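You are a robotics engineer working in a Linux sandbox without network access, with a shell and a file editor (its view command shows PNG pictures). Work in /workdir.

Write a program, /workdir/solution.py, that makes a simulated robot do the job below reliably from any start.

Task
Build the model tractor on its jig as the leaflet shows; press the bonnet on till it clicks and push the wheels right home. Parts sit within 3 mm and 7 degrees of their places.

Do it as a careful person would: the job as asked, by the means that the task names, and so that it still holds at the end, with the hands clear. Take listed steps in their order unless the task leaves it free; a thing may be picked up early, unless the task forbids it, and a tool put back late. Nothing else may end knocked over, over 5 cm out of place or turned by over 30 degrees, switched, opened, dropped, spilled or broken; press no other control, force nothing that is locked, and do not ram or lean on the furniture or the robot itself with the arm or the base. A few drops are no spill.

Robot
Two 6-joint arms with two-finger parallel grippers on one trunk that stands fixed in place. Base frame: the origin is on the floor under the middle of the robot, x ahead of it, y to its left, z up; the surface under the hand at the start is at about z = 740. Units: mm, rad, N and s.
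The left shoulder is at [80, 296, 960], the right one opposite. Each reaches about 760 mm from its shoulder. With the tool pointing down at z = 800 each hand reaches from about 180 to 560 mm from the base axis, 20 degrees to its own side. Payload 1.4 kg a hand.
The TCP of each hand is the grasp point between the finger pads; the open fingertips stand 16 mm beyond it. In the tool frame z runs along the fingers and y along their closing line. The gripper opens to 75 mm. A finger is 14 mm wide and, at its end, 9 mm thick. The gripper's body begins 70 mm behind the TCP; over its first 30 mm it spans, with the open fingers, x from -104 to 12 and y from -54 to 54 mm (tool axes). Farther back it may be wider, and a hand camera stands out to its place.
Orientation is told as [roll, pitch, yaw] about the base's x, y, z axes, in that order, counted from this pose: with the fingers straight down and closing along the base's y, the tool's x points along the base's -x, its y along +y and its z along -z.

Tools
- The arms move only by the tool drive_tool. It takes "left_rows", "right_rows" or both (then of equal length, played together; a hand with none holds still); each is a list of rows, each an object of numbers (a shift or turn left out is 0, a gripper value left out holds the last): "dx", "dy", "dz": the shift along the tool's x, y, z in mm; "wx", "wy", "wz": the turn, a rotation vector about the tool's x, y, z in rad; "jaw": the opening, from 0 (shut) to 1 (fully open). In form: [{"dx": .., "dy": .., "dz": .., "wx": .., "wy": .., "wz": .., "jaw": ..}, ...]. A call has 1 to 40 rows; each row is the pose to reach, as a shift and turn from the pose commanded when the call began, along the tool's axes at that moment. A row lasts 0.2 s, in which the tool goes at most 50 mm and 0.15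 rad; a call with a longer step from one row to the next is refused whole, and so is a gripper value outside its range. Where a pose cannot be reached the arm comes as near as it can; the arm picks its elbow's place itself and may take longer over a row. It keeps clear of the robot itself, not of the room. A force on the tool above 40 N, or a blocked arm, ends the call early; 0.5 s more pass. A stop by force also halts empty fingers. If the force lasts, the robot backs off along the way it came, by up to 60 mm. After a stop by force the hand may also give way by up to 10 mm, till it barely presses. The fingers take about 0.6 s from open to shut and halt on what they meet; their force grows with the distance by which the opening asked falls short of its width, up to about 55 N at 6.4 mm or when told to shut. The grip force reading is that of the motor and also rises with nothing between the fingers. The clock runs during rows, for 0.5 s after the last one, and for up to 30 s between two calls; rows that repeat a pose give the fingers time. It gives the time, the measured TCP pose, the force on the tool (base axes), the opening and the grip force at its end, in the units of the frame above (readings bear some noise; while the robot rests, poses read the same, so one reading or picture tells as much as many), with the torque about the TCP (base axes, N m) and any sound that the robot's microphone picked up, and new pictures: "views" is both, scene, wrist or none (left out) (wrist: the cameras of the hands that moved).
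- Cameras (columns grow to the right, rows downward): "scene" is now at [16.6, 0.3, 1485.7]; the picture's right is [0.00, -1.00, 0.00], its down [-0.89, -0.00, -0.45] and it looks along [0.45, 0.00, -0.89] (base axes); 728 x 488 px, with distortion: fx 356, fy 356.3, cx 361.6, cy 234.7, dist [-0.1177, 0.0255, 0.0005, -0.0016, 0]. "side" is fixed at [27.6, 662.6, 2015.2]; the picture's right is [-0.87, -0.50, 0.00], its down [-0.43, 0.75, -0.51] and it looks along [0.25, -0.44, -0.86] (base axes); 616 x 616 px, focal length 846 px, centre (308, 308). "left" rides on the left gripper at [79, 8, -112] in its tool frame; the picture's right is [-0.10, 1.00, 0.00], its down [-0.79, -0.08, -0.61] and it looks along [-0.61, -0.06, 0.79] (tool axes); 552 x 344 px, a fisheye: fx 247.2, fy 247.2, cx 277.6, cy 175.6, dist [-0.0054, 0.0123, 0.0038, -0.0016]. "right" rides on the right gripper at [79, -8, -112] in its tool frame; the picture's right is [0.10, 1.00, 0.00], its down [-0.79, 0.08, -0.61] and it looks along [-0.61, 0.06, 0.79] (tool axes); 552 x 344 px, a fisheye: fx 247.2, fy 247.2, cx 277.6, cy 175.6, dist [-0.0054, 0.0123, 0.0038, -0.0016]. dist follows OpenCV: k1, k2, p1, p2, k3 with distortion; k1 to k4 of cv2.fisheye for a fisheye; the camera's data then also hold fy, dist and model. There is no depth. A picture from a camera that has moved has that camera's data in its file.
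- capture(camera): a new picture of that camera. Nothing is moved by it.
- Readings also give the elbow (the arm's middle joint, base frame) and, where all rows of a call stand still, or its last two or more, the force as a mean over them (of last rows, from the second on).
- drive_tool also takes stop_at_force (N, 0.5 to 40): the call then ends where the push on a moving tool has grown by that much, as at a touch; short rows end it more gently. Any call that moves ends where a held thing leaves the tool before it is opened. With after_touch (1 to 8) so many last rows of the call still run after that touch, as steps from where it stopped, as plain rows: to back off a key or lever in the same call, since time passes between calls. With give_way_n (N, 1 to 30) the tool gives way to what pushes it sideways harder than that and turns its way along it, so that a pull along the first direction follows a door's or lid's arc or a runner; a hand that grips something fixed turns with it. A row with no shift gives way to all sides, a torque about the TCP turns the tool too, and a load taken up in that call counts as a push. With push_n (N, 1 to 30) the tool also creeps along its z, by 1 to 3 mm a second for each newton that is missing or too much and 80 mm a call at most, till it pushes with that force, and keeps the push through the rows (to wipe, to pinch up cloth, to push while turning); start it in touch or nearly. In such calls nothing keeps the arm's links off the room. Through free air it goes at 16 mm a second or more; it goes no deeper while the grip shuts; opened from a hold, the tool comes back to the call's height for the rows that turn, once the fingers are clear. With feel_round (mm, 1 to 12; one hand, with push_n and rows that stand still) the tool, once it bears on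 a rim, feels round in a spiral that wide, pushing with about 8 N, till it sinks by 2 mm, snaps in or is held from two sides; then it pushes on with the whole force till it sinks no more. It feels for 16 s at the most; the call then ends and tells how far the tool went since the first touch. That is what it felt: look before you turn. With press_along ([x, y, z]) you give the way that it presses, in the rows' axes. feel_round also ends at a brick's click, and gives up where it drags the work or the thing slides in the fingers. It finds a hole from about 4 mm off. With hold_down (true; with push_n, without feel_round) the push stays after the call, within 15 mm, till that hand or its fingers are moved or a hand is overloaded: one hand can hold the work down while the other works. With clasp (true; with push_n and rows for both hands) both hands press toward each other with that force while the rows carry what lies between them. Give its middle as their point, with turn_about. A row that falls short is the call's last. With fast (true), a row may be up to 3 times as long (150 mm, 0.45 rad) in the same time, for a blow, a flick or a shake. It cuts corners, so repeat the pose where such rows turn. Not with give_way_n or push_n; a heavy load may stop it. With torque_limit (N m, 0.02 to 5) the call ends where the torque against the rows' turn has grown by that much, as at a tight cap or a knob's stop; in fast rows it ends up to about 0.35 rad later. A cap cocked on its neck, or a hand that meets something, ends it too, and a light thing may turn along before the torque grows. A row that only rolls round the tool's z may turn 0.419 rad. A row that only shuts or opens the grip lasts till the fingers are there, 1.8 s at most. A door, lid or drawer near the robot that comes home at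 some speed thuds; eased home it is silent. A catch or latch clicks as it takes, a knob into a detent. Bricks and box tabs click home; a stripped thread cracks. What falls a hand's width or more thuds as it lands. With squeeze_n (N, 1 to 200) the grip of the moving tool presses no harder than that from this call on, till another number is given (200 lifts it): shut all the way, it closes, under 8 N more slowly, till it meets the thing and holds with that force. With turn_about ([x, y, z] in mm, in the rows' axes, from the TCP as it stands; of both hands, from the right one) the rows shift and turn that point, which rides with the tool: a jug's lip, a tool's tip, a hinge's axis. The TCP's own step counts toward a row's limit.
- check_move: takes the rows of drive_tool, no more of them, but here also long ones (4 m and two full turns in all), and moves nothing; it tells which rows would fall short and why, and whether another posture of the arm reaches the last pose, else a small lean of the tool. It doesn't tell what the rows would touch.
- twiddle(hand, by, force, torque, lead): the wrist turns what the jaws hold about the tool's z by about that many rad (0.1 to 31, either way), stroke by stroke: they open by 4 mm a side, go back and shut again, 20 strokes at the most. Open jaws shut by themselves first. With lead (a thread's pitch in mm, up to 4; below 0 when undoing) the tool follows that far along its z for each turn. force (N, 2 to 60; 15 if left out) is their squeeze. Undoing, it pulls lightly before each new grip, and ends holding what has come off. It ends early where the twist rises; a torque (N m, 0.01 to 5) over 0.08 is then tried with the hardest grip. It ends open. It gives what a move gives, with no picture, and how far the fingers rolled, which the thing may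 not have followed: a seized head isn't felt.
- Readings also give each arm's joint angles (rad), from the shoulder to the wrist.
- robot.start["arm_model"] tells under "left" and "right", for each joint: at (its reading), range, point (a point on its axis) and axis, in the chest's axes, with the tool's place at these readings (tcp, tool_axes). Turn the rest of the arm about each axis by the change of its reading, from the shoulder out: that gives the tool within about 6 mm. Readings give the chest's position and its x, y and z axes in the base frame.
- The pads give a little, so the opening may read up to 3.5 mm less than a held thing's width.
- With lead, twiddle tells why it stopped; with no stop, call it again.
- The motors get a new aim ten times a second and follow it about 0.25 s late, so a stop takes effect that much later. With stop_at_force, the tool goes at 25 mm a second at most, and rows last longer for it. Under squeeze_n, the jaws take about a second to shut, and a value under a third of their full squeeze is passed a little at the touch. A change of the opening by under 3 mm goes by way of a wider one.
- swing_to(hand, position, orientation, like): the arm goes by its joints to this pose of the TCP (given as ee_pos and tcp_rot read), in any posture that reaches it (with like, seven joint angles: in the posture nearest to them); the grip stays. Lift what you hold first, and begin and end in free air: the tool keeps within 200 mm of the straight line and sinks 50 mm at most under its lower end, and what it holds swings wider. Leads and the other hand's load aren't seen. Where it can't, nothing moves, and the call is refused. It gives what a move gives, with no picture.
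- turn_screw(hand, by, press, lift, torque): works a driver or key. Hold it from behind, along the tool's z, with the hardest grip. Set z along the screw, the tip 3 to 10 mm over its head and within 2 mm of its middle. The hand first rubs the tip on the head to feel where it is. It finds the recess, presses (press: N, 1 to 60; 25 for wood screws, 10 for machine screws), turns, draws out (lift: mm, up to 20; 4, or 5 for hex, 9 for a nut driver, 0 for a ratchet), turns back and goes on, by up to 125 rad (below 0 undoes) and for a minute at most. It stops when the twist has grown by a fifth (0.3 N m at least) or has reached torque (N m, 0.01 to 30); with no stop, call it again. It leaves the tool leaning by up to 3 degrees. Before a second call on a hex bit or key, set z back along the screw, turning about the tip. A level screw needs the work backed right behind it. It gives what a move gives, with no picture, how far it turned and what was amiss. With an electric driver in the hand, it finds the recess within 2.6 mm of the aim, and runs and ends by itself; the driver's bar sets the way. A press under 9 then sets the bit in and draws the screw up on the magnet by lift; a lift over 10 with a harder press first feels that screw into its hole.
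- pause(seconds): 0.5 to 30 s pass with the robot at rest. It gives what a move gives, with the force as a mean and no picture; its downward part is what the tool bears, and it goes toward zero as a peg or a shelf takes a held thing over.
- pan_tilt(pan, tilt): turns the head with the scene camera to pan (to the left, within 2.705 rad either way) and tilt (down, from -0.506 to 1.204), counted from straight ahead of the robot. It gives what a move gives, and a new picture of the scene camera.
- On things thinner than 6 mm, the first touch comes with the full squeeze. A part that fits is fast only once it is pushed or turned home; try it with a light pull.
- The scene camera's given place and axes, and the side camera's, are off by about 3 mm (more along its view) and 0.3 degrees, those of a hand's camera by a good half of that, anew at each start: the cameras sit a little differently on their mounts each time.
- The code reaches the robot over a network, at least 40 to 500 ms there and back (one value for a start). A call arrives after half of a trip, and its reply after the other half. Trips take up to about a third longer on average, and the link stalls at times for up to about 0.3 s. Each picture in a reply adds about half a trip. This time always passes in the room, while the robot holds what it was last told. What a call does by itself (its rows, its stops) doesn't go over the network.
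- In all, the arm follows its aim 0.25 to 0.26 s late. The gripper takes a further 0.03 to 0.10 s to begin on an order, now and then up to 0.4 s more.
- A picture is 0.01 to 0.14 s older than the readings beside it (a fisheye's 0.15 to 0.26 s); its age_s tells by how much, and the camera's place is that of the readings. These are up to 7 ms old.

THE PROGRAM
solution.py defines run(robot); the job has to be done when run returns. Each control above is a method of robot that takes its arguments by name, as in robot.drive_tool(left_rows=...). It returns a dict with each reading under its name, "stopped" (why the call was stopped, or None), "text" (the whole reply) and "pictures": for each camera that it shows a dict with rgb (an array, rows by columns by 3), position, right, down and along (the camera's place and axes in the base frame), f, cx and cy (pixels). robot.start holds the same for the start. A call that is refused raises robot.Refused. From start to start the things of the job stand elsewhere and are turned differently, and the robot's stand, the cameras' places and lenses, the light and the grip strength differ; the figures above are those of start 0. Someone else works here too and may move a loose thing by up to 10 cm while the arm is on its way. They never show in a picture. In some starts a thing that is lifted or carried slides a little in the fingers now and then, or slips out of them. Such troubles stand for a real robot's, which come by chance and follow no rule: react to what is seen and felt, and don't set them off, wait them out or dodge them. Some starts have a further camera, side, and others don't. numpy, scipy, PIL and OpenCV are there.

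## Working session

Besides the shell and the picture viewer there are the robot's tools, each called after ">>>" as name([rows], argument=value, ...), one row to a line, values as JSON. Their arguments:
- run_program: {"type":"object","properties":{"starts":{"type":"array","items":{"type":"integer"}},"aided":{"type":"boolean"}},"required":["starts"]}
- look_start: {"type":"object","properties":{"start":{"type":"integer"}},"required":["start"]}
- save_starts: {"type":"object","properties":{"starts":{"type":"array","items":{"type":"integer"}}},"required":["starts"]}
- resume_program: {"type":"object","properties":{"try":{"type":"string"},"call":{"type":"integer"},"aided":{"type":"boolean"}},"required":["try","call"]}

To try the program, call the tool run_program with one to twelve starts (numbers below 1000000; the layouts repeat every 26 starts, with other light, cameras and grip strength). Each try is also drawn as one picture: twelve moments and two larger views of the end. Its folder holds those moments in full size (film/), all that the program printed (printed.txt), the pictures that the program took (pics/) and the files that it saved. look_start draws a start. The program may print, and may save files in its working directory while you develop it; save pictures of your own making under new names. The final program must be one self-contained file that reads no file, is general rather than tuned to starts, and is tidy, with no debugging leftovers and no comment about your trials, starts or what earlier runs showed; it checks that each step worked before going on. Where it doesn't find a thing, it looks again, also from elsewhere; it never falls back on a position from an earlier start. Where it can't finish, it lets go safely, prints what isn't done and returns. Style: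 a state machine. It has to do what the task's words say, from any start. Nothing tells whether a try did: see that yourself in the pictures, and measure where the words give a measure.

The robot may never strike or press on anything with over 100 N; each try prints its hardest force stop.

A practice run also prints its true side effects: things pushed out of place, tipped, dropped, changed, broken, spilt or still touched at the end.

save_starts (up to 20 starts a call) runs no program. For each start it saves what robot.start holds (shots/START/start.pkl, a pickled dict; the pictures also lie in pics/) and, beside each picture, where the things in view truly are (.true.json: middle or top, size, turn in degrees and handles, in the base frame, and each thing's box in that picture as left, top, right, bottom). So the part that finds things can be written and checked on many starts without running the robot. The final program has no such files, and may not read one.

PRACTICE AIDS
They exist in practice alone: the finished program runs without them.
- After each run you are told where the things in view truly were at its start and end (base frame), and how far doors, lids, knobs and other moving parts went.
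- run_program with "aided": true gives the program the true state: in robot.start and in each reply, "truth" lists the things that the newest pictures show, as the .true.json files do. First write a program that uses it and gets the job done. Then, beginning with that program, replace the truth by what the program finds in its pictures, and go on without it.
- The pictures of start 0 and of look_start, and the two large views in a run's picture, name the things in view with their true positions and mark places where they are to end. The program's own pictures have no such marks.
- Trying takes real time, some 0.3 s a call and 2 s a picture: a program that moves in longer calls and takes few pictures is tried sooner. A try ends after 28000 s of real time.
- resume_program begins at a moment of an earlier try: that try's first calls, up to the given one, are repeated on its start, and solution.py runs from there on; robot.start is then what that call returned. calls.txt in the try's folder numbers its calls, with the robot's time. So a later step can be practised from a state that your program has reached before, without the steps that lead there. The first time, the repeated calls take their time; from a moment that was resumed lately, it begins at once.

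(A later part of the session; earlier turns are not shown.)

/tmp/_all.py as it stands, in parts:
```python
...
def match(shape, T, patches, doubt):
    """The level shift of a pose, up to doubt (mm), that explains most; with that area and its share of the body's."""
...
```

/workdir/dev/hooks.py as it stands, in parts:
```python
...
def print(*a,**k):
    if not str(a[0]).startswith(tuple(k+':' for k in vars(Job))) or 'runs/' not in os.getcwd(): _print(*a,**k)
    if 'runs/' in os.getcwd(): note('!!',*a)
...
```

>>> run_program(starts=[280,281,282,283,284,285,304,290,291,292,293,294], aided=true)

```text
start 280: the program ran to its end; ended at 1589 s after 850 calls; force stops 0; side effects: none; picture: runs/045_start280/film.png
truly, at the start (base frame, mm): engine block middle [209.0, 17.0, 751.0], turned -77.0 degrees; radiator middle [455.0, 476.0, 760.0], turned 40.0 degrees; exhaust stack middle [425.0, 260.0, 776.0], turned -90.0 degrees; steering wheel middle [512.0, 439.0, 746.0], turned -112.0 degrees; tractor seat middle [263.0, 301.0, 769.0], turned 98.0 degrees; mudguard middle [571.0, -68.0, 758.0], turned 95.0 degrees; big rear wheel middle [290.0, -90.0, 791.0], turned -90.0 degrees; small front wheel middle [505.0, -35.0, 774.0], turned -90.0 degrees; mudguard middle [449.0, -54.0, 759.0], turned -20.0 degrees; big rear wheel middle [390.0, -150.0, 791.0], turned -90.0 degrees; small front wheel middle [505.0, -130.0, 774.0], turned -90.0 degrees; bonnet middle [347.0, 367.0, 766.0], turned -81.0 degrees; tractor chassis middle [370.0, 100.0, 816.0], turned -90.0 degrees; tractor kit board middle [405.0, 100.0, 769.0], turned -90.0 degrees; tractor leaflet middle [695.0, 100.0, 873.0], turned -90.0 degrees
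truly, at the end (base frame, mm): engine block middle [370.0, 141.0, 811.0], turned -90.0 degrees; radiator middle [370.0, 181.0, 816.0], turned -90.0 degrees; exhaust stack middle [371.0, 162.0, 870.0], turned -134.0 degrees; steering wheel middle [371.0, 85.0, 850.0], turned 30.0 degrees; tractor seat middle [371.0, 44.0, 833.0], turned -90.0 degrees; mudguard middle [334.0, 46.0, 829.0], turned 90.0 degrees; big rear wheel middle [324.0, 45.0, 800.0], turned -90.0 degrees; small front wheel middle [411.0, 171.0, 782.0], turned -90.0 degrees; mudguard middle [408.0, 46.0, 829.0], turned -90.0 degrees; big rear wheel middle [418.0, 46.0, 800.0], turned -90.0 degrees; small front wheel middle [330.0, 170.0, 782.0], turned -90.0 degrees; bonnet middle [370.0, 146.0, 838.0], turned -90.0 degrees; tractor chassis middle [371.0, 101.0, 816.0], turned -90.0 degrees
the tractor is built
rss 356 cpu 194

start 281: the program ran to its end; ended at 1173 s after 655 calls; force stops 0; side effects: none; picture: runs/045_start281/film.png
truly, at the start (base frame, mm): engine block middle [462.0, 203.0, 765.0], turned -102.0 degrees; radiator middle [561.0, 271.0, 770.0], turned -141.0 degrees; exhaust stack middle [425.0, 160.0, 776.0], turned -90.0 degrees; steering wheel middle [392.0, 285.0, 756.0], turned -90.0 degrees; tractor seat middle [552.0, 89.0, 769.0], turned -74.0 degrees; mudguard middle [238.0, 296.0, 757.0], turned -91.0 degrees; big rear wheel middle [290.0, -190.0, 791.0], turned -90.0 degrees; small front wheel middle [505.0, -135.0, 774.0], turned -90.0 degrees; mudguard middle [490.0, 25.0, 759.0], turned -43.0 degrees; big rear wheel middle [390.0, -250.0, 791.0], turned -90.0 degrees; small front wheel middle [505.0, -230.0, 774.0], turned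 -90.0 degrees; bonnet middle [340.0, 178.0, 766.0], turned 17.0 degrees; tractor chassis middle [370.0, 0.0, 816.0], turned -90.0 degrees; tractor kit board middle [405.0, 0.0, 769.0], turned -90.0 degrees
truly, at the end (base frame, mm): engine block middle [370.0, 40.0, 811.0], turned 90.0 degrees; radiator middle [370.0, 81.0, 816.0], turned 91.0 degrees; exhaust stack middle [371.0, 62.0, 870.0], turned -101.0 degrees; steering wheel middle [371.0, -16.0, 850.0], turned 151.0 degrees; tractor seat middle [371.0, -57.0, 833.0], turned -90.0 degrees; mudguard middle [334.0, -56.0, 829.0], turned 90.0 degrees; big rear wheel middle [324.0, -55.0, 800.0], turned -90.0 degrees; small front wheel middle [411.0, 70.0, 782.0], turned -90.0 degrees; mudguard middle [408.0, -55.0, 829.0], turned -90.0 degrees; big rear wheel middle [418.0, -55.0, 800.0], turned -90.0 degrees; small front wheel middle [329.0, 70.0, 782.0], turned 90.0 degrees; bonnet middle [370.0, 45.0, 838.0], turned -90.0 degrees
the tractor is built
rss 355 cpu 140

start 282: the program ran to its end; ended at 1512 s after 757 calls; force stops 0; side effects: none; picture: runs/045_start282/film.png
truly, at the start (base frame, mm): engine block middle [289.0, 408.0, 755.0], turned -135.0 degrees; radiator middle [534.0, 80.0, 770.0], turned -131.0 degrees; exhaust stack middle [475.0, 210.0, 776.0], turned -90.0 degrees; steering wheel middle [479.0, 282.0, 756.0], turned 101.0 degrees; tractor seat middle [408.0, 350.0, 769.0], turned -132.0 degrees; mudguard middle [516.0, 392.0, 749.0], turned -176.0 degrees; big rear wheel middle [340.0, -140.0, 791.0], turned -90.0 degrees; small front wheel middle [555.0, -85.0, 774.0], turned -90.0 degrees; mudguard middle [595.0, 69.0, 759.0], turned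 -67.0 degrees; big rear wheel middle [440.0, -200.0, 791.0], turned -90.0 degrees; small front wheel middle [555.0, -180.0, 774.0], turned -90.0 degrees; bonnet middle [405.0, 256.0, 766.0], turned -90.0 degrees; tractor chassis middle [420.0, 50.0, 816.0], turned -90.0 degrees; tractor kit board middle [455.0, 50.0, 769.0], turned -90.0 degrees
truly, at the end (base frame, mm): engine block middle [420.0, 90.0, 811.0], turned 90.0 degrees; radiator middle [419.0, 131.0, 816.0], turned 91.0 degrees; exhaust stack middle [421.0, 112.0, 870.0], turned -124.0 degrees; steering wheel middle [420.0, 34.0, 850.0], turned 149.0 degrees; tractor seat middle [421.0, -7.0, 833.0], turned -89.0 degrees; mudguard middle [384.0, -6.0, 829.0], turned 91.0 degrees; big rear wheel middle [374.0, -6.0, 800.0], turned -89.0 degrees; small front wheel middle [461.0, 120.0, 782.0], turned -89.0 degrees; mudguard middle [457.0, -4.0, 829.0], turned -89.0 degrees; big rear wheel middle [468.0, -5.0, 800.0], turned -89.0 degrees; small front wheel middle [379.0, 119.0, 782.0], turned -89.0 degrees; bonnet middle [420.0, 95.0, 838.0], turned -90.0 degrees
the chassis does not sit on its jig
the tractor is built
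rss 347 cpu 171

start 283: the program ran to its end; ended at 1557 s after 821 calls; force stops 0; side effects: none; picture: runs/045_start283/film.png
truly, at the start (base frame, mm): engine block middle [552.0, 129.0, 765.0], turned -104.0 degrees; radiator middle [487.0, 156.0, 770.0], turned 110.0 degrees; exhaust stack middle [475.0, 60.0, 776.0], turned -90.0 degrees; steering wheel middle [436.0, 231.0, 746.0], turned 25.0 degrees; tractor seat middle [331.0, 195.0, 769.0], turned 25.0 degrees; mudguard middle [619.0, 21.0, 752.0], turned -53.0 degrees; big rear wheel middle [340.0, -290.0, 791.0], turned -90.0 degrees; small front wheel middle [555.0, -235.0, 774.0], turned -90.0 degrees; mudguard middle [556.0, -174.0, 759.0], turned 37.0 degrees; big rear wheel middle [440.0, -350.0, 791.0], turned -90.0 degrees; small front wheel middle [555.0, -330.0, 774.0], turned -90.0 degrees; bonnet middle [405.0, 106.0, 766.0], turned -90.0 degrees; tractor chassis middle [420.0, -100.0, 816.0], turned -90.0 degrees; tractor kit board middle [455.0, -100.0, 769.0], turned -90.0 degrees
truly, at the end (base frame, mm): engine block middle [421.0, -61.0, 811.0], turned -90.0 degrees; radiator middle [421.0, -20.0, 816.0], turned 90.0 degrees; exhaust stack middle [420.0, -38.0, 870.0], turned 79.0 degrees; steering wheel middle [421.0, -117.0, 850.0], turned 29.0 degrees; tractor seat middle [422.0, -157.0, 833.0], turned -90.0 degrees; mudguard middle [385.0, -156.0, 829.0], turned 90.0 degrees; big rear wheel middle [374.0, -156.0, 800.0], turned -90.0 degrees; small front wheel middle [380.0, -31.0, 782.0], turned -90.0 degrees; mudguard middle [458.0, -155.0, 829.0], turned -90.0 degrees; big rear wheel middle [469.0, -155.0, 800.0], turned -90.0 degrees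; small front wheel middle [463.0, -30.0, 782.0], turned -90.0 degrees; bonnet middle [421.0, -55.0, 838.0], turned -90.0 degrees; tractor chassis middle [421.0, -100.0, 816.0], turned -90.0 degrees
the tractor is built
rss 373 cpu 184

start 284: the program ran to its end; ended at 1402 s after 779 calls; force stops 0; side effects: none; picture: runs/045_start284/film.png
truly, at the start (base frame, mm): engine block middle [316.0, 138.0, 755.0], turned 88.0 degrees; radiator middle [350.0, 53.0, 770.0], turned 147.0 degrees; exhaust stack middle [525.0, 110.0, 776.0], turned -90.0 degrees; steering wheel middle [575.0, 257.0, 756.0], turned -10.0 degrees; tractor seat middle [320.0, 242.0, 753.0], turned 177.0 degrees; mudguard middle [566.0, -82.0, 759.0], turned -123.0 degrees; big rear wheel middle [390.0, -240.0, 791.0], turned -90.0 degrees; small front wheel middle [605.0, -185.0, 774.0], turned -90.0 degrees; mudguard middle [330.0, -123.0, 756.0], turned -22.0 degrees; big rear wheel middle [490.0, -300.0, 791.0], turned -90.0 degrees; small front wheel middle [605.0, -280.0, 774.0], turned -90.0 degrees; bonnet middle [455.0, 156.0, 766.0], turned -90.0 degrees; tractor chassis middle [470.0, -50.0, 816.0], turned -90.0 degrees; tractor kit board middle [505.0, -50.0, 769.0], turned -90.0 degrees
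truly, at the end (base frame, mm): engine block middle [470.0, -10.0, 811.0], turned 90.0 degrees; radiator middle [470.0, 31.0, 816.0], turned 90.0 degrees; exhaust stack middle [471.0, 12.0, 870.0], turned 31.0 degrees; steering wheel middle [471.0, -66.0, 850.0], turned -92.0 degrees; tractor seat middle [471.0, -106.0, 833.0], turned -90.0 degrees; mudguard middle [508.0, -105.0, 829.0], turned -90.0 degrees; big rear wheel middle [424.0, -105.0, 800.0], turned -90.0 degrees; small front wheel middle [511.0, 20.0, 782.0], turned -90.0 degrees; mudguard middle [434.0, -105.0, 829.0], turned 90.0 degrees; big rear wheel middle [518.0, -105.0, 800.0], turned -90.0 degrees; small front wheel middle [429.0, 20.0, 782.0], turned -90.0 degrees; bonnet middle [470.0, -5.0, 838.0], turned -90.0 degrees
the tractor is built
rss 367 cpu 165

start 285: the program ran to its end; ended at 1555 s after 774 calls; force stops 0; side effects: none; picture: runs/045_start285/film.png
truly, at the start (base frame, mm): engine block middle [403.0, 199.0, 765.0], turned -173.0 degrees; radiator middle [599.0, 342.0, 770.0], turned 125.0 degrees; exhaust stack middle [575.0, 210.0, 776.0], turned -90.0 degrees; steering wheel middle [548.0, 337.0, 756.0], turned -15.0 degrees; tractor seat middle [697.0, 204.0, 769.0], turned 178.0 degrees; mudguard middle [409.0, 18.0, 759.0], turned -169.0 degrees; big rear wheel middle [440.0, -140.0, 791.0], turned -90.0 degrees; small front wheel middle [655.0, -85.0, 774.0], turned -90.0 degrees; mudguard middle [522.0, 174.0, 759.0], turned -11.0 degrees; big rear wheel middle [540.0, -200.0, 791.0], turned -90.0 degrees; small front wheel middle [655.0, -180.0, 774.0], turned -90.0 degrees; bonnet middle [505.0, 256.0, 766.0], turned -90.0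 degrees
truly, at the end (base frame, mm): engine block middle [520.0, 91.0, 811.0], turned 90.0 degrees; radiator middle [520.0, 132.0, 816.0], turned 90.0 degrees; exhaust stack middle [521.0, 113.0, 870.0], turned -101.0 degrees; steering wheel middle [521.0, 35.0, 850.0], turned -89.0 degrees; tractor seat middle [521.0, -6.0, 833.0], turned -90.0 degrees; mudguard middle [557.0, -4.0, 829.0], turned -90.0 degrees; big rear wheel middle [474.0, -5.0, 800.0], turned 91.0 degrees; small front wheel middle [561.0, 121.0, 782.0], turned -90.0 degrees; mudguard middle [484.0, -4.0, 829.0], turned 90.0 degrees; big rear wheel middle [568.0, -4.0, 800.0], turned 90.0 degrees; small front wheel middle [479.0, 120.0, 782.0], turned -90.0 degrees; bonnet middle [520.0, 96.0, 838.0], turned -90.0 degrees
the tractor is built
rss 352 cpu 146

start 304: the program ran to its end; ended at 1467 s after 788 calls; force stops 0; side effects: none; picture: runs/045_start304/film.png
truly, at the start (base frame, mm): engine block middle [396.0, 139.0, 765.0], turned 112.0 degrees; radiator middle [381.0, 222.0, 760.0], turned 138.0 degrees; exhaust stack middle [575.0, 210.0, 776.0], turned -90.0 degrees; steering wheel middle [565.0, 327.0, 756.0], turned 83.0 degrees; tractor seat middle [489.0, 351.0, 769.0], turned -26.0 degrees; mudguard middle [683.0, 255.0, 759.0], turned -74.0 degrees; big rear wheel middle [440.0, -140.0, 791.0], turned -90.0 degrees; small front wheel middle [655.0, -85.0, 774.0], turned -90.0 degrees; mudguard middle [408.0, 32.0, 759.0], turned 122.0 degrees; big rear wheel middle [540.0, -200.0, 791.0], turned -90.0 degrees; small front wheel middle [655.0, -180.0, 774.0], turned -90.0 degrees; bonnet middle [505.0, 256.0, 766.0], turned -90.0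 degrees
truly, at the end (base frame, mm): engine block middle [520.0, 89.0, 811.0], turned 90.0 degrees; radiator middle [520.0, 131.0, 816.0], turned 90.0 degrees; exhaust stack middle [519.0, 112.0, 870.0], turned -56.0 degrees; steering wheel middle [520.0, 34.0, 850.0], turned 30.0 degrees; tractor seat middle [521.0, -7.0, 833.0], turned -90.0 degrees; mudguard middle [484.0, -5.0, 829.0], turned 90.0 degrees; big rear wheel middle [474.0, -6.0, 800.0], turned -90.0 degrees; small front wheel middle [561.0, 120.0, 782.0], turned 90.0 degrees; mudguard middle [558.0, -5.0, 829.0], turned -90.0 degrees; big rear wheel middle [568.0, -5.0, 800.0], turned -90.0 degrees; small front wheel middle [479.0, 120.0, 782.0], turned -90.0 degrees; bonnet middle [520.0, 95.0, 838.0], turned -90.0 degrees
the tractor is built
rss 355 cpu 171

start 290: the program ran to its end; ended at 1247 s after 670 calls; force stops 0; side effects: none; picture: runs/045_start290/film.png
truly, at the start (base frame, mm): engine block middle [520.0, -40.0, 765.0], turned -131.0 degrees; radiator middle [323.0, -71.0, 770.0], turned 50.0 degrees; exhaust stack middle [475.0, 160.0, 776.0], turned -90.0 degrees; steering wheel middle [474.0, 229.0, 756.0], turned 91.0 degrees; tractor seat middle [448.0, 350.0, 759.0], turned -49.0 degrees; mudguard middle [552.0, 60.0, 759.0], turned -42.0 degrees; big rear wheel middle [340.0, -190.0, 791.0], turned -90.0 degrees; small front wheel middle [555.0, -135.0, 774.0], turned -90.0 degrees; mudguard middle [490.0, -180.0, 759.0], turned -115.0 degrees; big rear wheel middle [440.0, -250.0, 791.0], turned -90.0 degrees; small front wheel middle [555.0, -230.0, 774.0], turned -90.0 degrees; bonnet middle [355.0, 159.0, 766.0], turned 88.0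 degrees; tractor chassis middle [420.0, 0.0, 816.0], turned -90.0 degrees; tractor kit board middle [455.0, 0.0, 769.0], turned -90.0 degrees
truly, at the end (base frame, mm): engine block middle [420.0, 39.0, 811.0], turned -90.0 degrees; radiator middle [420.0, 80.0, 816.0], turned 90.0 degrees; exhaust stack middle [419.0, 62.0, 870.0], turned -101.0 degrees; steering wheel middle [420.0, -16.0, 850.0], turned 30.0 degrees; tractor seat middle [421.0, -56.0, 833.0], turned -90.0 degrees; mudguard middle [458.0, -55.0, 829.0], turned -90.0 degrees; big rear wheel middle [374.0, -56.0, 800.0], turned -90.0 degrees; small front wheel middle [378.0, 70.0, 782.0], turned 91.0 degrees; mudguard middle [384.0, -55.0, 829.0], turned 90.0 degrees; big rear wheel middle [468.0, -55.0, 800.0], turned 90.0 degrees; small front wheel middle [461.0, 70.0, 782.0], turned -90.0 degrees; bonnet middle [420.0, 45.0, 838.0], turned -90.0 degrees
the tractor is built
rss 347 cpu 145

start 291: the program ran to its end; ended at 1292 s after 738 calls; force stops 0; side effects: none; picture: runs/045_start291/film.png
truly, at the start (base frame, mm): engine block middle [418.0, 339.0, 755.0], turned 23.0 degrees; radiator middle [541.0, 284.0, 770.0], turned -174.0 degrees; exhaust stack middle [475.0, 160.0, 776.0], turned -90.0 degrees; steering wheel middle [528.0, 230.0, 756.0], turned -47.0 degrees; tractor seat middle [294.0, 347.0, 753.0], turned 118.0 degrees; mudguard middle [615.0, -201.0, 760.0], turned 43.0 degrees; big rear wheel middle [340.0, -190.0, 791.0], turned -90.0 degrees; small front wheel middle [555.0, -135.0, 774.0], turned -90.0 degrees; mudguard middle [331.0, 41.0, 759.0], turned 98.0 degrees; big rear wheel middle [440.0, -250.0, 791.0], turned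 -90.0 degrees; small front wheel middle [555.0, -230.0, 774.0], turned -90.0 degrees; bonnet middle [405.0, 206.0, 766.0], turned -90.0 degrees
truly, at the end (base frame, mm): engine block middle [420.0, 40.0, 811.0], turned -90.0 degrees; radiator middle [420.0, 82.0, 816.0], turned 90.0 degrees; exhaust stack middle [419.0, 62.0, 870.0], turned -33.0 degrees; steering wheel middle [420.0, -16.0, 850.0], turned -103.0 degrees; tractor seat middle [421.0, -56.0, 833.0], turned -90.0 degrees; mudguard middle [384.0, -55.0, 829.0], turned 90.0 degrees; big rear wheel middle [374.0, -55.0, 800.0], turned -89.0 degrees; small front wheel middle [379.0, 70.0, 782.0], turned -90.0 degrees; mudguard middle [458.0, -54.0, 829.0], turned -90.0 degrees; big rear wheel middle [468.0, -54.0, 800.0], turned -89.0 degrees; small front wheel middle [461.0, 71.0, 782.0], turned -90.0 degrees; bonnet middle [420.0, 45.0, 838.0], turned -90.0 degrees
the tractor is built
rss 355 cpu 141

start 292: the program ran to its end; ended at 1588 s after 872 calls; force stops 0; side effects: none; picture: runs/045_start292/film.png
truly, at the start (base frame, mm): engine block middle [544.0, 321.0, 765.0], turned 164.0 degrees; radiator middle [328.0, 121.0, 760.0], turned 39.0 degrees; exhaust stack middle [525.0, 260.0, 776.0], turned -90.0 degrees; steering wheel middle [549.0, 394.0, 756.0], turned -180.0 degrees; tractor seat middle [730.0, 347.0, 759.0], turned 9.0 degrees; mudguard middle [595.0, 167.0, 759.0], turned 6.0 degrees; big rear wheel middle [390.0, -90.0, 791.0], turned -90.0 degrees; small front wheel middle [605.0, -35.0, 774.0], turned -90.0 degrees; mudguard middle [376.0, 66.0, 759.0], turned -90.0 degrees; big rear wheel middle [490.0, -150.0, 791.0], turned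 -90.0 degrees; small front wheel middle [605.0, -130.0, 774.0], turned -90.0 degrees; bonnet middle [424.0, 273.0, 766.0], turned 28.0 degrees; tractor chassis middle [470.0, 100.0, 816.0], turned -90.0 degrees; tractor kit board middle [505.0, 100.0, 769.0], turned -90.0 degrees
truly, at the end (base frame, mm): engine block middle [470.0, 140.0, 811.0], turned 90.0 degrees; radiator middle [470.0, 181.0, 816.0], turned -90.0 degrees; exhaust stack middle [471.0, 162.0, 870.0], turned -145.0 degrees; steering wheel middle [470.0, 84.0, 850.0], turned 155.0 degrees; tractor seat middle [471.0, 44.0, 833.0], turned -90.0 degrees; mudguard middle [434.0, 45.0, 829.0], turned 90.0 degrees; big rear wheel middle [424.0, 45.0, 800.0], turned -90.0 degrees; small front wheel middle [511.0, 170.0, 782.0], turned -90.0 degrees; mudguard middle [508.0, 45.0, 829.0], turned -90.0 degrees; big rear wheel middle [518.0, 45.0, 800.0], turned -90.0 degrees; small front wheel middle [429.0, 170.0, 782.0], turned -90.0 degrees; bonnet middle [470.0, 145.0, 838.0], turned -90.0 degrees
the tractor is built
rss 351 cpu 203

start 293: the program ran to its end; ended at 1296 s after 694 calls; force stops 0; side effects: none; picture: runs/045_start293/film.png
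truly, at the start (base frame, mm): engine block middle [305.0, -10.0, 765.0], turned -74.0 degrees; radiator middle [559.0, 198.0, 770.0], turned 89.0 degrees; exhaust stack middle [475.0, 60.0, 776.0], turned -90.0 degrees; steering wheel middle [438.0, 254.0, 746.0], turned 173.0 degrees; tractor seat middle [518.0, 97.0, 769.0], turned 144.0 degrees; mudguard middle [553.0, 7.0, 757.0], turned -25.0 degrees; big rear wheel middle [340.0, -290.0, 791.0], turned -90.0 degrees; small front wheel middle [555.0, -235.0, 774.0], turned -90.0 degrees; mudguard middle [308.0, -58.0, 759.0], turned -174.0 degrees; big rear wheel middle [440.0, -350.0, 791.0], turned -90.0 degrees; small front wheel middle [555.0, -330.0, 774.0], turned -90.0 degrees; bonnet middle [405.0, 106.0, 766.0], turned -90.0 degrees; tractor chassis middle [420.0, -100.0, 816.0], turned -90.0 degrees; tractor kit board middle [455.0, -100.0, 769.0], turned -90.0 degrees
truly, at the end (base frame, mm): engine block middle [421.0, -60.0, 811.0], turned -90.0 degrees; radiator middle [420.0, -18.0, 816.0], turned 90.0 degrees; exhaust stack middle [419.0, -38.0, 870.0], turned -34.0 degrees; steering wheel middle [421.0, -116.0, 850.0], turned 30.0 degrees; tractor seat middle [421.0, -156.0, 833.0], turned -90.0 degrees; mudguard middle [384.0, -155.0, 829.0], turned 90.0 degrees; big rear wheel middle [373.0, -155.0, 800.0], turned -90.0 degrees; small front wheel middle [461.0, -29.0, 782.0], turned -90.0 degrees; mudguard middle [457.0, -155.0, 829.0], turned -90.0 degrees; big rear wheel middle [468.0, -154.0, 800.0], turned -90.0 degrees; small front wheel middle [379.0, -30.0, 782.0], turned -90.0 degrees; bonnet middle [420.0, -55.0, 838.0], turned -89.0 degrees; tractor chassis middle [420.0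, -100.0, 816.0], turned -90.0 degrees
the tractor is built
rss 352 cpu 174

start 294: the program ran to its end; ended at 1289 s after 702 calls; force stops 0; side effects: none; picture: runs/045_start294/film.png
truly, at the start (base frame, mm): engine block middle [511.0, -18.0, 765.0], turned 60.0 degrees; radiator middle [420.0, 295.0, 770.0], turned 170.0 degrees; exhaust stack middle [425.0, 210.0, 776.0], turned -90.0 degrees; steering wheel middle [456.0, 415.0, 746.0], turned 43.0 degrees; tractor seat middle [502.0, 307.0, 769.0], turned -119.0 degrees; mudguard middle [532.0, 211.0, 759.0], turned -177.0 degrees; big rear wheel middle [290.0, -140.0, 791.0], turned -90.0 degrees; small front wheel middle [505.0, -85.0, 774.0], turned -90.0 degrees; mudguard middle [441.0, -213.0, 755.0], turned -91.0 degrees; big rear wheel middle [390.0, -200.0, 791.0], turned -90.0 degrees; small front wheel middle [505.0, -180.0, 774.0], turned -90.0 degrees; bonnet middle [355.0, 256.0, 766.0], turned -90.0 degrees; tractor chassis middle [370.0, 50.0, 816.0], turned -90.0 degrees; tractor kit board middle [405.0, 50.0, 769.0], turned -90.0 degrees
truly, at the end (base frame, mm): engine block middle [370.0, 90.0, 811.0], turned 90.0 degrees; radiator middle [370.0, 131.0, 816.0], turned 90.0 degrees; exhaust stack middle [371.0, 112.0, 870.0], turned -101.0 degrees; steering wheel middle [370.0, 34.0, 850.0], turned 30.0 degrees; tractor seat middle [371.0, -6.0, 833.0], turned -90.0 degrees; mudguard middle [408.0, -5.0, 829.0], turned -90.0 degrees; big rear wheel middle [324.0, -5.0, 800.0], turned -90.0 degrees; small front wheel middle [329.0, 120.0, 782.0], turned -91.0 degrees; mudguard middle [334.0, -5.0, 829.0], turned 90.0 degrees; big rear wheel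 middle [418.0, -4.0, 800.0], turned -90.0 degrees; small front wheel middle [411.0, 121.0, 782.0], turned -90.0 degrees; bonnet middle [370.0, 95.0, 838.0], turned -90.0 degrees
the tractor is built
rss 348 cpu 154
```

```bash
cd /workdir; cat /tmp/d3.txt; grep '^!!' runs/045_start*/log.txt | cut -c1-150 | grep -v -e 'is built' -e rss; ls runs/045_start280 | grep -v snap; for r in runs/04[45]_start*; do echo -n "${r##*/} "; awk '/ inspect /{n=NR; s=""} n&&/seating (front|rear) wheel/{s=s" "$5} END{print s}' $r/log.txt; done
```

```text
044_start270/snap_0385_plan.pkl mudguard, right 28 2s ['  plan 10.0 take/right put_down/right hand_over/left insert/right'] 10.014094692876945
044_start272/snap_0434_plan.pkl mudguard, left 17 1s ['  plan 10.0 take/right put_down/right hand_over/left insert/right'] 10.011434308428033
runs/045_start280/log.txt:!! examine: no hand can look there
runs/045_start280/log.txt:!! examine: the engine is not where it seemed to be
runs/045_start280/log.txt:!! examine: no hand can look there
runs/045_start280/log.txt:!! examine: no hand can look there
runs/045_start280/log.txt:!! take: the engine is not in the hand as it should be
runs/045_start280/log.txt:!! enter: the engine is not in the hand as it should be
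runs/045_start280/log.txt:!! enter: the engine is not in the hand as it should be
runs/045_start282/log.txt:!! push_home: the left arm cannot go that way
runs/045_start282/log.txt:!! enter: the chassis gives way to the mudguard
runs/045_start282/log.txt:!! the chassis does not sit on its jig
runs/045_start283/log.txt:!! examine: the radiator is not where it seemed to be
runs/045_start283/log.txt:!! examine: the mudguard is not where it seemed to be
runs/045_start283/log.txt:!! examine: the mudguard is not where it seemed to be
runs/045_start285/log.txt:!! examine: the radiator is not where it seemed to be
runs/045_start285/log.txt:!! enter: the right hand is at the end of its reach
runs/045_start291/log.txt:!! examine: the mudguard is not where it seemed to be
runs/045_start292/log.txt:!! enter: the chassis gives way to the bonnet
runs/045_start292/log.txt:!! push_home: the left arm cannot go that way
runs/045_start292/log.txt:!! take: the left hand does not get to its place
runs/045_start293/log.txt:!! push_home: the left hand was stopped in row 9 (left hand): the arm was blocked; the commanded pose is now the measured on
runs/045_start304/log.txt:!! enter: the left arm cannot go that way
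runs/045_start304/log.txt:!! take: the left hand has not got the mudguard as meant
calls.txt
film
film.png
log.txt
pics
printed.txt
solution.py
044_start270  [-0.1 [0.1 [0.3 [-0.7
044_start271  [-0.2 [-0.4 [1.3 [-0.9
044_start272  [0.3 [-0.6 [-0.7 [0.1
044_start273  [0.4 [-0.1 [-0.8 [0.2
044_start274  [0.2 [-0.1 [-0.0 [-1.2
044_start275  [0.4 [0.0 [0.7 [-0.0
044_start276  [-0.1 [0.5 [-0.0 [-0.6
044_start277  [0.4 [-0.2 [-2.0 [1.0
044_start278 
044_start279  [0.1 [0.1 [-0.9 [0.3
045_start280  [0.2 [-1.7 [-0.0 [-0.1
045_start281  [-0.0 [-0.2 [0.3 [-0.5
045_start282  [-0.0 [-0.3 [0.1 [-0.2
045_start283  [-0.2 [0.3 [-0.5 [1.3
045_start284  [-0.3 [-1.1 [0.5 [-0.7
045_start285  [0.2 [-0.0 [0.6 [-0.7
045_start290  [-0.0 [-0.2 [-1.7 [0.3
045_start291  [-0.3 [-0.3 [-0.2 [0.5
045_start292  [-0.1 [0.5 [0.3 [-0.9
045_start293  [-0.2 [-0.3 [0.2 [-0.5
045_start294  [0.7 [-0.4 [-0.3 [0.7
045_start304  [0.2 [-0.5 [1.6 [-0.6
```

```bash
cd /workdir && grep -A30 'choose front wheel, left' runs/044_start277/log.txt | cut -c1-170 | head -32; grep -A14 ' inspect' runs/044_start277/log.txt | cut -c1-150
```

```text
[596] choose front wheel, left
  board [ 0.5 -0. ] 0.11
[601] examine front wheel, left
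  identify front wheel front wheel q0.64 e0.67 (134.8 -135.2 23.8|90.0 0.1 -1.0)
  plan 0.6 take/right insert/right
[608] take front wheel, left
  refit (0.2 0.2 -0.3|0.0 0.8 0.1) 0.59 166 pics/659_right.png
  reach [-0.3 -2.4 -1.3] [-0.1  0.4  0.3]
  reach [ 0.   2.7 -0.8] [-0.2 -0.  -0.1]
  reach [-2.4  1.6 -1.5] [-0.2  0.3 -0. ]
  width 46.2 of 47.0 (-3.7 -0.4 -0.3|-0.2 -0.4 0.1)
  grip (0.2 0.0 1.8|0.0 0.4 0.0) [51.  51.7 16.5 51. ] 155 pics/670_right.png
  finds (0.2 0.0 1.9|-0.0 -1.2 0.0) 0.52 > 0.54 148 1
  plan 0.1 insert/right
[622] insert front wheel, left
  leaning 0.48 0.48 (-0.2 0.5 0.6|0.2 0.1 0.4)
  grip (-0.1 -0.2 -0.7|-0.0 1.5 -0.4) [49.4 49.2 50.8 49.2] 268 pics/677_left.png
  finds (0.0 -0.2 -0.8|-0.0 2.1 -0.4) 0.51 > 0.50 264 2
[628] enter front wheel, left
  leaning 0.51 0.51 (0.8 -0.0 0.6|0.0 -0.7 0.6)
  hover [-19.2 -2.4 -0.1|-0.3 1.0 0.2] 0.46 0.51 bias [ 1.2 -2.5 -0. ] [-0.3  0.4 -0.2] (0.2 -0.1 0.1|0.1 0.0 0.4) 2
  leaning 0.47 0.47 (1.6 -0.0 0.7|0.1 -1.2 0.2)
  peck [0. 0. 0.] -1.2 [-0.   1.  -1.3] [-15.2 0.9 -1.1|-0.2 1.8 0.7] 0.43 0.47 pics/685_left.png
  leaning 0.46 0.47 (2.1 0.6 0.8|0.1 -2.5 -0.2)
  wiggle -9.2 [ 0.   0.2 -1.4] 0.47 0.46 (0.2 0.3 0.1|0.1 -0.0 -0.4)
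[640] push_home front wheel, left
  leaning 0.38 0.45 (4.2 0.7 1.8|0.1 -5.5 0.1)
  pressed 3 [-0.3 0.0 -1.9|0.1 -0.4 -0.2] 0.49 0.38 [0.7, 3.6, 2.2] base (-0.3 0.2 0.1|0.1 -0.1 -0.4) pics/693_left.png
[644] release front wheel, left
  leaves 26.0 0.0 [ 8.5 12.7 12.8 14.4 17.  20.6 22.  22. ]
  leaning 0.50 0.51 (1.5 0.3 1.0|0.0 -1.4 0.0)
[757] inspect 
  leaning 0.39 0.39 (-0.7 -0.6 0.3|0.0 1.0 0.2)
  seating rear wheel, left [0.4 0.1 -1.1|-0.6 0.0 -0.5] 0.56 303 pics/822_right.png
  seating rear wheel, right [-0.2 1.1 -1.3|-0.6 -0.9 -0.1] 0.51 195 pics/822_right.png
  seating bonnet [-0.0 0.0 -0.3|0.0 0.3 -0.2] 0.64 378 pics/822_right.png
  seating front wheel, left [-2.0 -0.4 -0.4|0.1 -0.3 0.1] 0.59 254 pics/822_right.png
  seating front wheel, right [1.0 0.3 -0.1|-0.1 -1.0 -0.4] 0.68 155 pics/822_right.png
  seating mudguard, right [0.6 0.1 0.1|0.3 3.4 0.6] 0.65 193 pics/822_right.png
  seating mudguard, left [-0.0 -0.2 0.2|0.1 -4.4 -0.9] 0.67 231 pics/822_right.png
  seating seat [0.3 1.1 1.0|-0.1 -1.0 -0.3] 0.62 223 pics/822_right.png
  seating steering wheel [-0.1 -0.2 -0.0|-1.3 1.7 -0.4] 0.44 454 pics/822_right.png
  seating exhaust [-0.1 0.1 0.7|-0.4 -3.0 -0.8] 0.57 174 pics/822_right.png
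[770] finish 
!! the tractor is built
!! rss 356 cpu 193
```

```bash
cd /workdir && cat > dev/d4.py <<'EOF'
import re,glob,sys,collections,numpy as np
D=collections.defaultdict(list)
for f in sorted(sum([glob.glob(f'/workdir/runs/{g}_start*/log.txt') for g in sys.argv[1:]],[])):
    st=''
    for l in open(f):
        m=re.match(r'\[\d+\] (\w+)',l)
        if m: st=m.group(1)
        m=re.match(r'  seating (.*) \[(.*)\|(.*)\] (\S+) (\S+)',l)
        if m and float(m.group(4))>0.35:
            n=m.group(1); d=np.array(m.group(2).split(),float); a=np.array(m.group(3).split(),float)
            out=d[0]*(1 if 'right' in n else -1) if 'wheel,' in n else d[2]
            D[n,st].append((out,np.linalg.norm(d),np.linalg.norm(a),f.split('/')[-2]))
for k in sorted(D):
    if k[1]=='check': continue
    v=np.array([x[:3] for x in D[k]]); print('%-20s %-8s n%3d out %5.2f sd %.2f >1.3:%2d >1.6:%2d >2.2:%2d | dist>2.2:%2d | ang med %.1f >5:%2d >6.5:%2d'%(*k,len(v),np.median(v[:,0]),1.48*np.median(abs(v[:,0]-np.median(v[:,0]))),(v[:,0]>1.3).sum(),(v[:,0]>1.6).sum(),(v[:,0]>2.2).sum(),(v[:,1]>2.2).sum(),np.median(v[:,2]),(v[:,2]>5).sum(),(v[:,2]>6.5).sum()))
EOF
python3 dev/d4.py 037 038 039 044 045; grep -B6 -A12 'arm was blocked' runs/045_start293/log.txt | cut -c1-200
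```

```text
bonnet               inspect  n 53 out -0.20 sd 0.15 >1.3: 0 >1.6: 0 >2.2: 0 | dist>2.2: 0 | ang med 0.7 >5: 0 >6.5: 0
bonnet               release  n 53 out  0.00 sd 0.30 >1.3: 0 >1.6: 0 >2.2: 0 | dist>2.2: 1 | ang med 0.6 >5: 0 >6.5: 0
engine               release  n 52 out  0.20 sd 0.30 >1.3: 3 >1.6: 2 >2.2: 1 | dist>2.2: 2 | ang med 1.2 >5: 0 >6.5: 0
exhaust              inspect  n 53 out  0.50 sd 0.30 >1.3: 0 >1.6: 0 >2.2: 0 | dist>2.2: 0 | ang med 2.6 >5: 0 >6.5: 0
exhaust              release  n 52 out  0.30 sd 0.44 >1.3: 0 >1.6: 0 >2.2: 0 | dist>2.2: 0 | ang med 1.7 >5: 0 >6.5: 0
front wheel, left    inspect  n 53 out  0.60 sd 0.44 >1.3: 7 >1.6: 7 >2.2: 2 | dist>2.2: 2 | ang med 0.6 >5: 0 >6.5: 0
front wheel, left    release  n 52 out  0.50 sd 0.30 >1.3: 7 >1.6: 4 >2.2: 2 | dist>2.2: 3 | ang med 0.8 >5: 0 >6.5: 0
front wheel, right   inspect  n 53 out  0.50 sd 0.30 >1.3: 4 >1.6: 0 >2.2: 0 | dist>2.2: 0 | ang med 1.0 >5: 0 >6.5: 0
front wheel, right   release  n 50 out  0.30 sd 0.22 >1.3: 1 >1.6: 0 >2.2: 0 | dist>2.2: 0 | ang med 1.2 >5: 0 >6.5: 0
mudguard, left       inspect  n 53 out  0.70 sd 0.30 >1.3: 0 >1.6: 0 >2.2: 0 | dist>2.2: 0 | ang med 4.6 >5:20 >6.5: 0
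mudguard, left       release  n 51 out  0.80 sd 0.30 >1.3: 2 >1.6: 1 >2.2: 1 | dist>2.2: 1 | ang med 4.7 >5:20 >6.5: 0
mudguard, right      inspect  n 53 out  0.40 sd 0.15 >1.3: 0 >1.6: 0 >2.2: 0 | dist>2.2: 0 | ang med 3.6 >5: 1 >6.5: 0
mudguard, right      release  n 52 out  0.40 sd 0.30 >1.3: 0 >1.6: 0 >2.2: 0 | dist>2.2: 0 | ang med 3.5 >5: 5 >6.5: 0
radiator             release  n 52 out -0.20 sd 0.30 >1.3: 0 >1.6: 0 >2.2: 0 | dist>2.2: 0 | ang med 0.9 >5: 0 >6.5: 0
rear wheel, left     inspect  n 53 out -0.10 sd 0.15 >1.3: 0 >1.6: 0 >2.2: 0 | dist>2.2: 0 | ang med 0.7 >5: 0 >6.5: 0
rear wheel, left     release  n 49 out  0.20 sd 0.44 >1.3: 0 >1.6: 0 >2.2: 0 | dist>2.2: 0 | ang med 0.6 >5: 0 >6.5: 0
rear wheel, right    inspect  n 53 out -0.20 sd 0.30 >1.3: 0 >1.6: 0 >2.2: 0 | dist>2.2: 2 | ang med 1.1 >5: 0 >6.5: 0
rear wheel, right    release  n 51 out  0.00 sd 0.15 >1.3: 1 >1.6: 1 >2.2: 1 | dist>2.2: 1 | ang med 0.7 >5: 0 >6.5: 0
seat                 inspect  n 53 out  0.80 sd 0.15 >1.3: 0 >1.6: 0 >2.2: 0 | dist>2.2: 0 | ang med 1.2 >5: 0 >6.5: 0
seat                 release  n 52 out  0.50 sd 0.30 >1.3: 0 >1.6: 0 >2.2: 0 | dist>2.2: 0 | ang med 1.7 >5: 0 >6.5: 0
steering wheel       inspect  n 53 out  0.50 sd 0.15 >1.3: 0 >1.6: 0 >2.2: 0 | dist>2.2: 0 | ang med 2.0 >5: 0 >6.5: 0
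steering wheel       release  n 52 out  0.50 sd 0.15 >1.3: 2 >1.6: 0 >2.2: 0 | dist>2.2: 0 | ang med 1.3 >5: 0 >6.5: 0
  wiggle -7.9 [ 0.6 -1.2  0.1] 0.69 0.64 (0.4 -3.0 4.7|-4.2 0.1 -0.1)
[162] push_home bonnet
  leaning 0.41 0.53 (0.2 -3.2 4.7|-4.5 0.2 0.2)
  pressed 14 [0.5 -2.6 5.3|4.9 0.3 1.0] 0.69 0.53 [-6.5, 6.3, 3.1] base (0.2 -3.2 4.7|-4.5 0.2 0.2) pics/192_right.png
  leaning 0.39 0.49 (-0.2 -2.8 4.5|-4.3 -0.2 -0.5)
  pressed 22 [0.5 3.7 6.4|0.2 -0.0 -0.2] 0.70 0.39 [-1.7, 2.6, 1.8] base (-0.1 -0.7 -0.1|-0.1 -0.1 -0.3) pics/196_right.png
   >> 172 heard: snap | stops so far: 1 | stopped in row 9 (left hand): the arm was blocked; the commanded pose is now the measured one
!! push_home: the left hand was stopped in row 9 (left hand): the arm was blocked; the commanded pose is now the measured one
[172] recover bonnet
   >> 174 stops so far: 1
  leaves 26.0 0.0 [12.5 12.5 12.6 12.8 15.  18.4 21.  22. ]
[177] check bonnet
  seating bonnet [0.0 0.0 -0.1|-0.1 0.1 0.3] 0.69 392 pics/211_left.png
[183] tick_off bonnet
   truth chassis [420.0, -99.0, 816.0] -90.0 0
[183] choose exhaust
  board [-0.   0.1] -0.03
[189] examine exhaust
  identify exhaust exhaust q0.51 e0.71 (55.2 160.0 0.0|0.1 -0.2 -0.3)
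  identify mudguard mudguard q0.95 e0.76 (125.0 87.4 1.8|-35.4 46.5 56.8)
```

```bash
cd /workdir && grep -n -A75 'choose engine' runs/045_start280/log.txt | cut -c1-170 | head -100
```

```text
37:[80] choose engine
38-  board [0. 0.] -0.01
39-[85] examine engine
40-!! examine: no hand can look there
41-[88] recover engine
42:[88] choose engine
43-  board [-0.  0.] -0.00
44-[91] examine engine
45-  identify engine engine q0.31 e0.31 (-145.9 -79.9 0.8|120.1 13.7 -120.1)
46-  identify engine engine q0.43 e0.41 (-145.9 -79.8 0.9|120.2 13.9 -120.1)
47-  identify engine engine q0.34 e0.39 (-145.9 -79.8 1.0|119.7 14.1 -120.4)
48-!! examine: the engine is not where it seemed to be
49-[105] recover engine
50:[105] choose engine
51-  board [0. 0.] 0.00
52:[133] choose engine
53-  board [-0. -0.] -0.00
54-[134] examine engine
55-  identify engine engine q0.25 e0.24 (-146.2 -79.5 1.0|119.9 14.2 -120.3)
56-  identify engine engine q0.37 e0.38 (-146.2 -79.8 0.9|120.2 14.4 -120.2)
57-!! examine: no hand can look there
58-[143] recover engine
59:[143] choose engine
60-  board [0. 0.] -0.01
61-[146] examine engine
62-!! examine: no hand can look there
63-[149] recover engine
64:[149] choose engine
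65-  board [-0.  0.] -0.01
66-[152] examine engine
67-  identify engine engine q0.43 e0.45 (-146.5 -79.3 1.1|119.8 13.7 -120.4)
68-  plan 4.1 take/left hand_over/left insert/right
69-[158] take engine
70-  refit (0.2 0.1 -0.2|-0.5 0.2 0.1) 0.48 136 pics/190_left.png
71-  reach [-1.   0.2  0.3] [0.2 0.3 0. ]
72-  width 46.4 of 47.6 (-0.4 -0.1 1.4|0.3 -0.2 0.1)
73-  grip (0.3 -0.0 1.2|0.1 0.7 -0.0) [32.1 30.6 28.7 32.1] 122 pics/196_left.png
74-  finds (-3.3 0.0 -3.4|-0.1 31.8 0.0) 0.32 > 0.38 97 1
75-!! take: the engine is not in the hand as it should be
76-[167] recover engine
77-  grip (0.5 0.1 0.6|0.2 0.9 0.0) [37.5 37.4 37.5 37.5] 189 pics/202_right.png
78-  finds (0.4 0.1 0.6|0.2 0.8 0.0) 0.38 > 0.38 189 2
79-  board [-0.1 -0. ] -0.01
80-  plan 3.5 hand_over/left insert/right
81-[178] hand_over engine
82-  grip (0.3 0.0 0.2|0.0 0.0 -0.0) [51.5 52.5 49.1 51.2] 120 pics/211_left.png
83-  finds (2.1 -0.0 -1.2|0.1 1.4 -0.1) 0.52 > 0.52 118 1
84-  refit (-2.9 1.9 0.9|0.5 -0.6 0.3) 0.59 90 pics/217_right.png
85-  reach [ 0.2 -1.7 -0.8] [-0.2  0.  -0.4]
86-  width 20.7 of 21.8 (-0.3 -0.6 -0.3|0.1 -0.2 -0.2)
87-  grip (0.0 2.1 -1.4|0.3 -0.2 -0.2) [52.9 50.8 35.4 52.9] 90 pics/224_right.png
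88-  finds (0.0 1.9 -1.8|0.7 -0.1 -0.3) 0.53 > 0.54 91 1
89-  plan 0.0 insert/right
90-[193] insert engine
91-  grip (-0.2 -0.1 -0.2|0.2 -0.1 -0.0) [49.1 48.8 48.8 48.6] 158 pics/233_left.png
92-  finds (-0.2 -0.1 -0.2|0.1 -0.1 -0.1) 0.49 > 0.49 158 2
93-[201] enter engine
94-  hover [1.1 -0.6 12.7|-0.1 -0.2 -0.3] 0.38 0.56 bias [ 0.9 -0.6  3. ] [-0.1 -0.2 -0.4] (-0.3 0.4 0.1|-0.0 -0.1 -0.3) 2
95-  peck [0. 0. 0.] -0.6 [ 0.4 -0.1  0. ] [0.4 -0.1 4.1|0.0 -0.3 -0.1] 0.46 0.54 pics/241_left.png
96-  grip (0.2 -0.2 0.2|-0.2 -0.0 -0.0) [30.6 31.  17.6 30.5] 48 pics/245_left.png
97-  finds (-0.0 1.8 2.9|5.7 -0.0 -0.1) 0.31 > 0.42 68 2
98-!! enter: the engine is not in the hand as it should be
99-[213] recover engine
100-  tight
101-  grip (1.6 -1.1 -0.4|-0.3 0.1 -0.5) [59.8 59.7 59.5 60.3] 216 pics/254_left.png
102-  board [-0.  0.] -0.02
103-  plan 2.5 insert/right
104-[226] insert engine
105-  leaning 0.48 0.49 (-0.7 0.3 0.3|-0.1 0.2 -0.3)
106-  grip (-1.3 0.8 0.2|-0.4 -0.3 0.4) [44.7 45.  44.2 45. ] 160 pics/265_left.png
107-  finds (-1.3 1.1 0.2|-0.0 -0.3 0.2) 0.45 > 0.45 160 2
108-[232] enter engine
109-  leaning 0.49 0.49 (-0.2 0.3 0.2|-0.1 -0.3 -0.3)
110-  hover [1.0 -0.4 11.9|0.0 -0.0 -0.0] 0.35 0.49 bias [ 0.9 -0.5  2.2] [ 0.2 -0.1 -0.2] (-0.4 0.5 0.0|-0.0 -0.1 -0.3) 2
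111-  leaning 0.48 0.48 (-0.5 0.2 0.2|-0.1 0.1 -0.3)
112-  grip (0.1 -0.7 0.5|0.1 0.2 0.0) [25.8 26.1  9.  26.2] 51 pics/273_left.png
113-  finds (-0.2 2.5 2.0|0.5 -0.1 -0.1) 0.26 > 0.34 76 2
114-!! enter: the engine is not in the hand as it should be
115-[240] recover engine
116-  tight
117-  grip (1.4 -0.4 0.1|-0.1 0.2 -0.4) [54.7 54.7 54.7 54.5] 207 pics/282_left.png
118-  finds (1.5 -0.4 0.1|-0.1 0.1 -0.4) 0.55 > 0.55 206 2
119-  board [-0.  -0.1] -0.00
120-  plan 5.0 insert/right
121-  plan 3.6 put_down/right insert/left
122-[253] put_down engine
123-  grip (-1.2 -0.8 -1.3|0.5 -0.1 0.3) [55.5 56.3 38.3 55.7] 77 pics/290_right.png
124-  down (1.4 -0.9 0.7|0.3 0.5 0.4)
125-  leaves 26.0 -0.35 [ 7.9 12.6 12.6 13.8 16.  17.8 21.2 22. ]
126-  identify engine engine q0.67 e0.58 (-11.8 -146.1 0.2|0.8 -0.2 134.9)
127-  plan 0.3 take/left insert/left
128-[268] take engine
129-  refit (0.0 -0.1 0.3|0.5 0.0 -0.5) 0.60 105 pics/309_left.png
130-  reach [-0.5  2.6 -2.9] [ 0.2  0.3 -0.1]
131-  reach [ 0.  -0.9 -0.2] [ 0.1 -0.   0.1]
132-  width 20.6 of 21.8 (0.4 -0.2 -0.2|-0.0 -0.1 0.2)
133-  grip (0.0 -1.3 -0.3|1.2 -0.1 0.1) [48.1 49.2 21.7 48.1] 85 pics/318_left.png
134-  finds (0.1 -1.3 0.4|0.0 -0.0 0.0) 0.49 > 0.49 85 1
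135-  plan 0.1 insert/left
136-[282] insert engine
```

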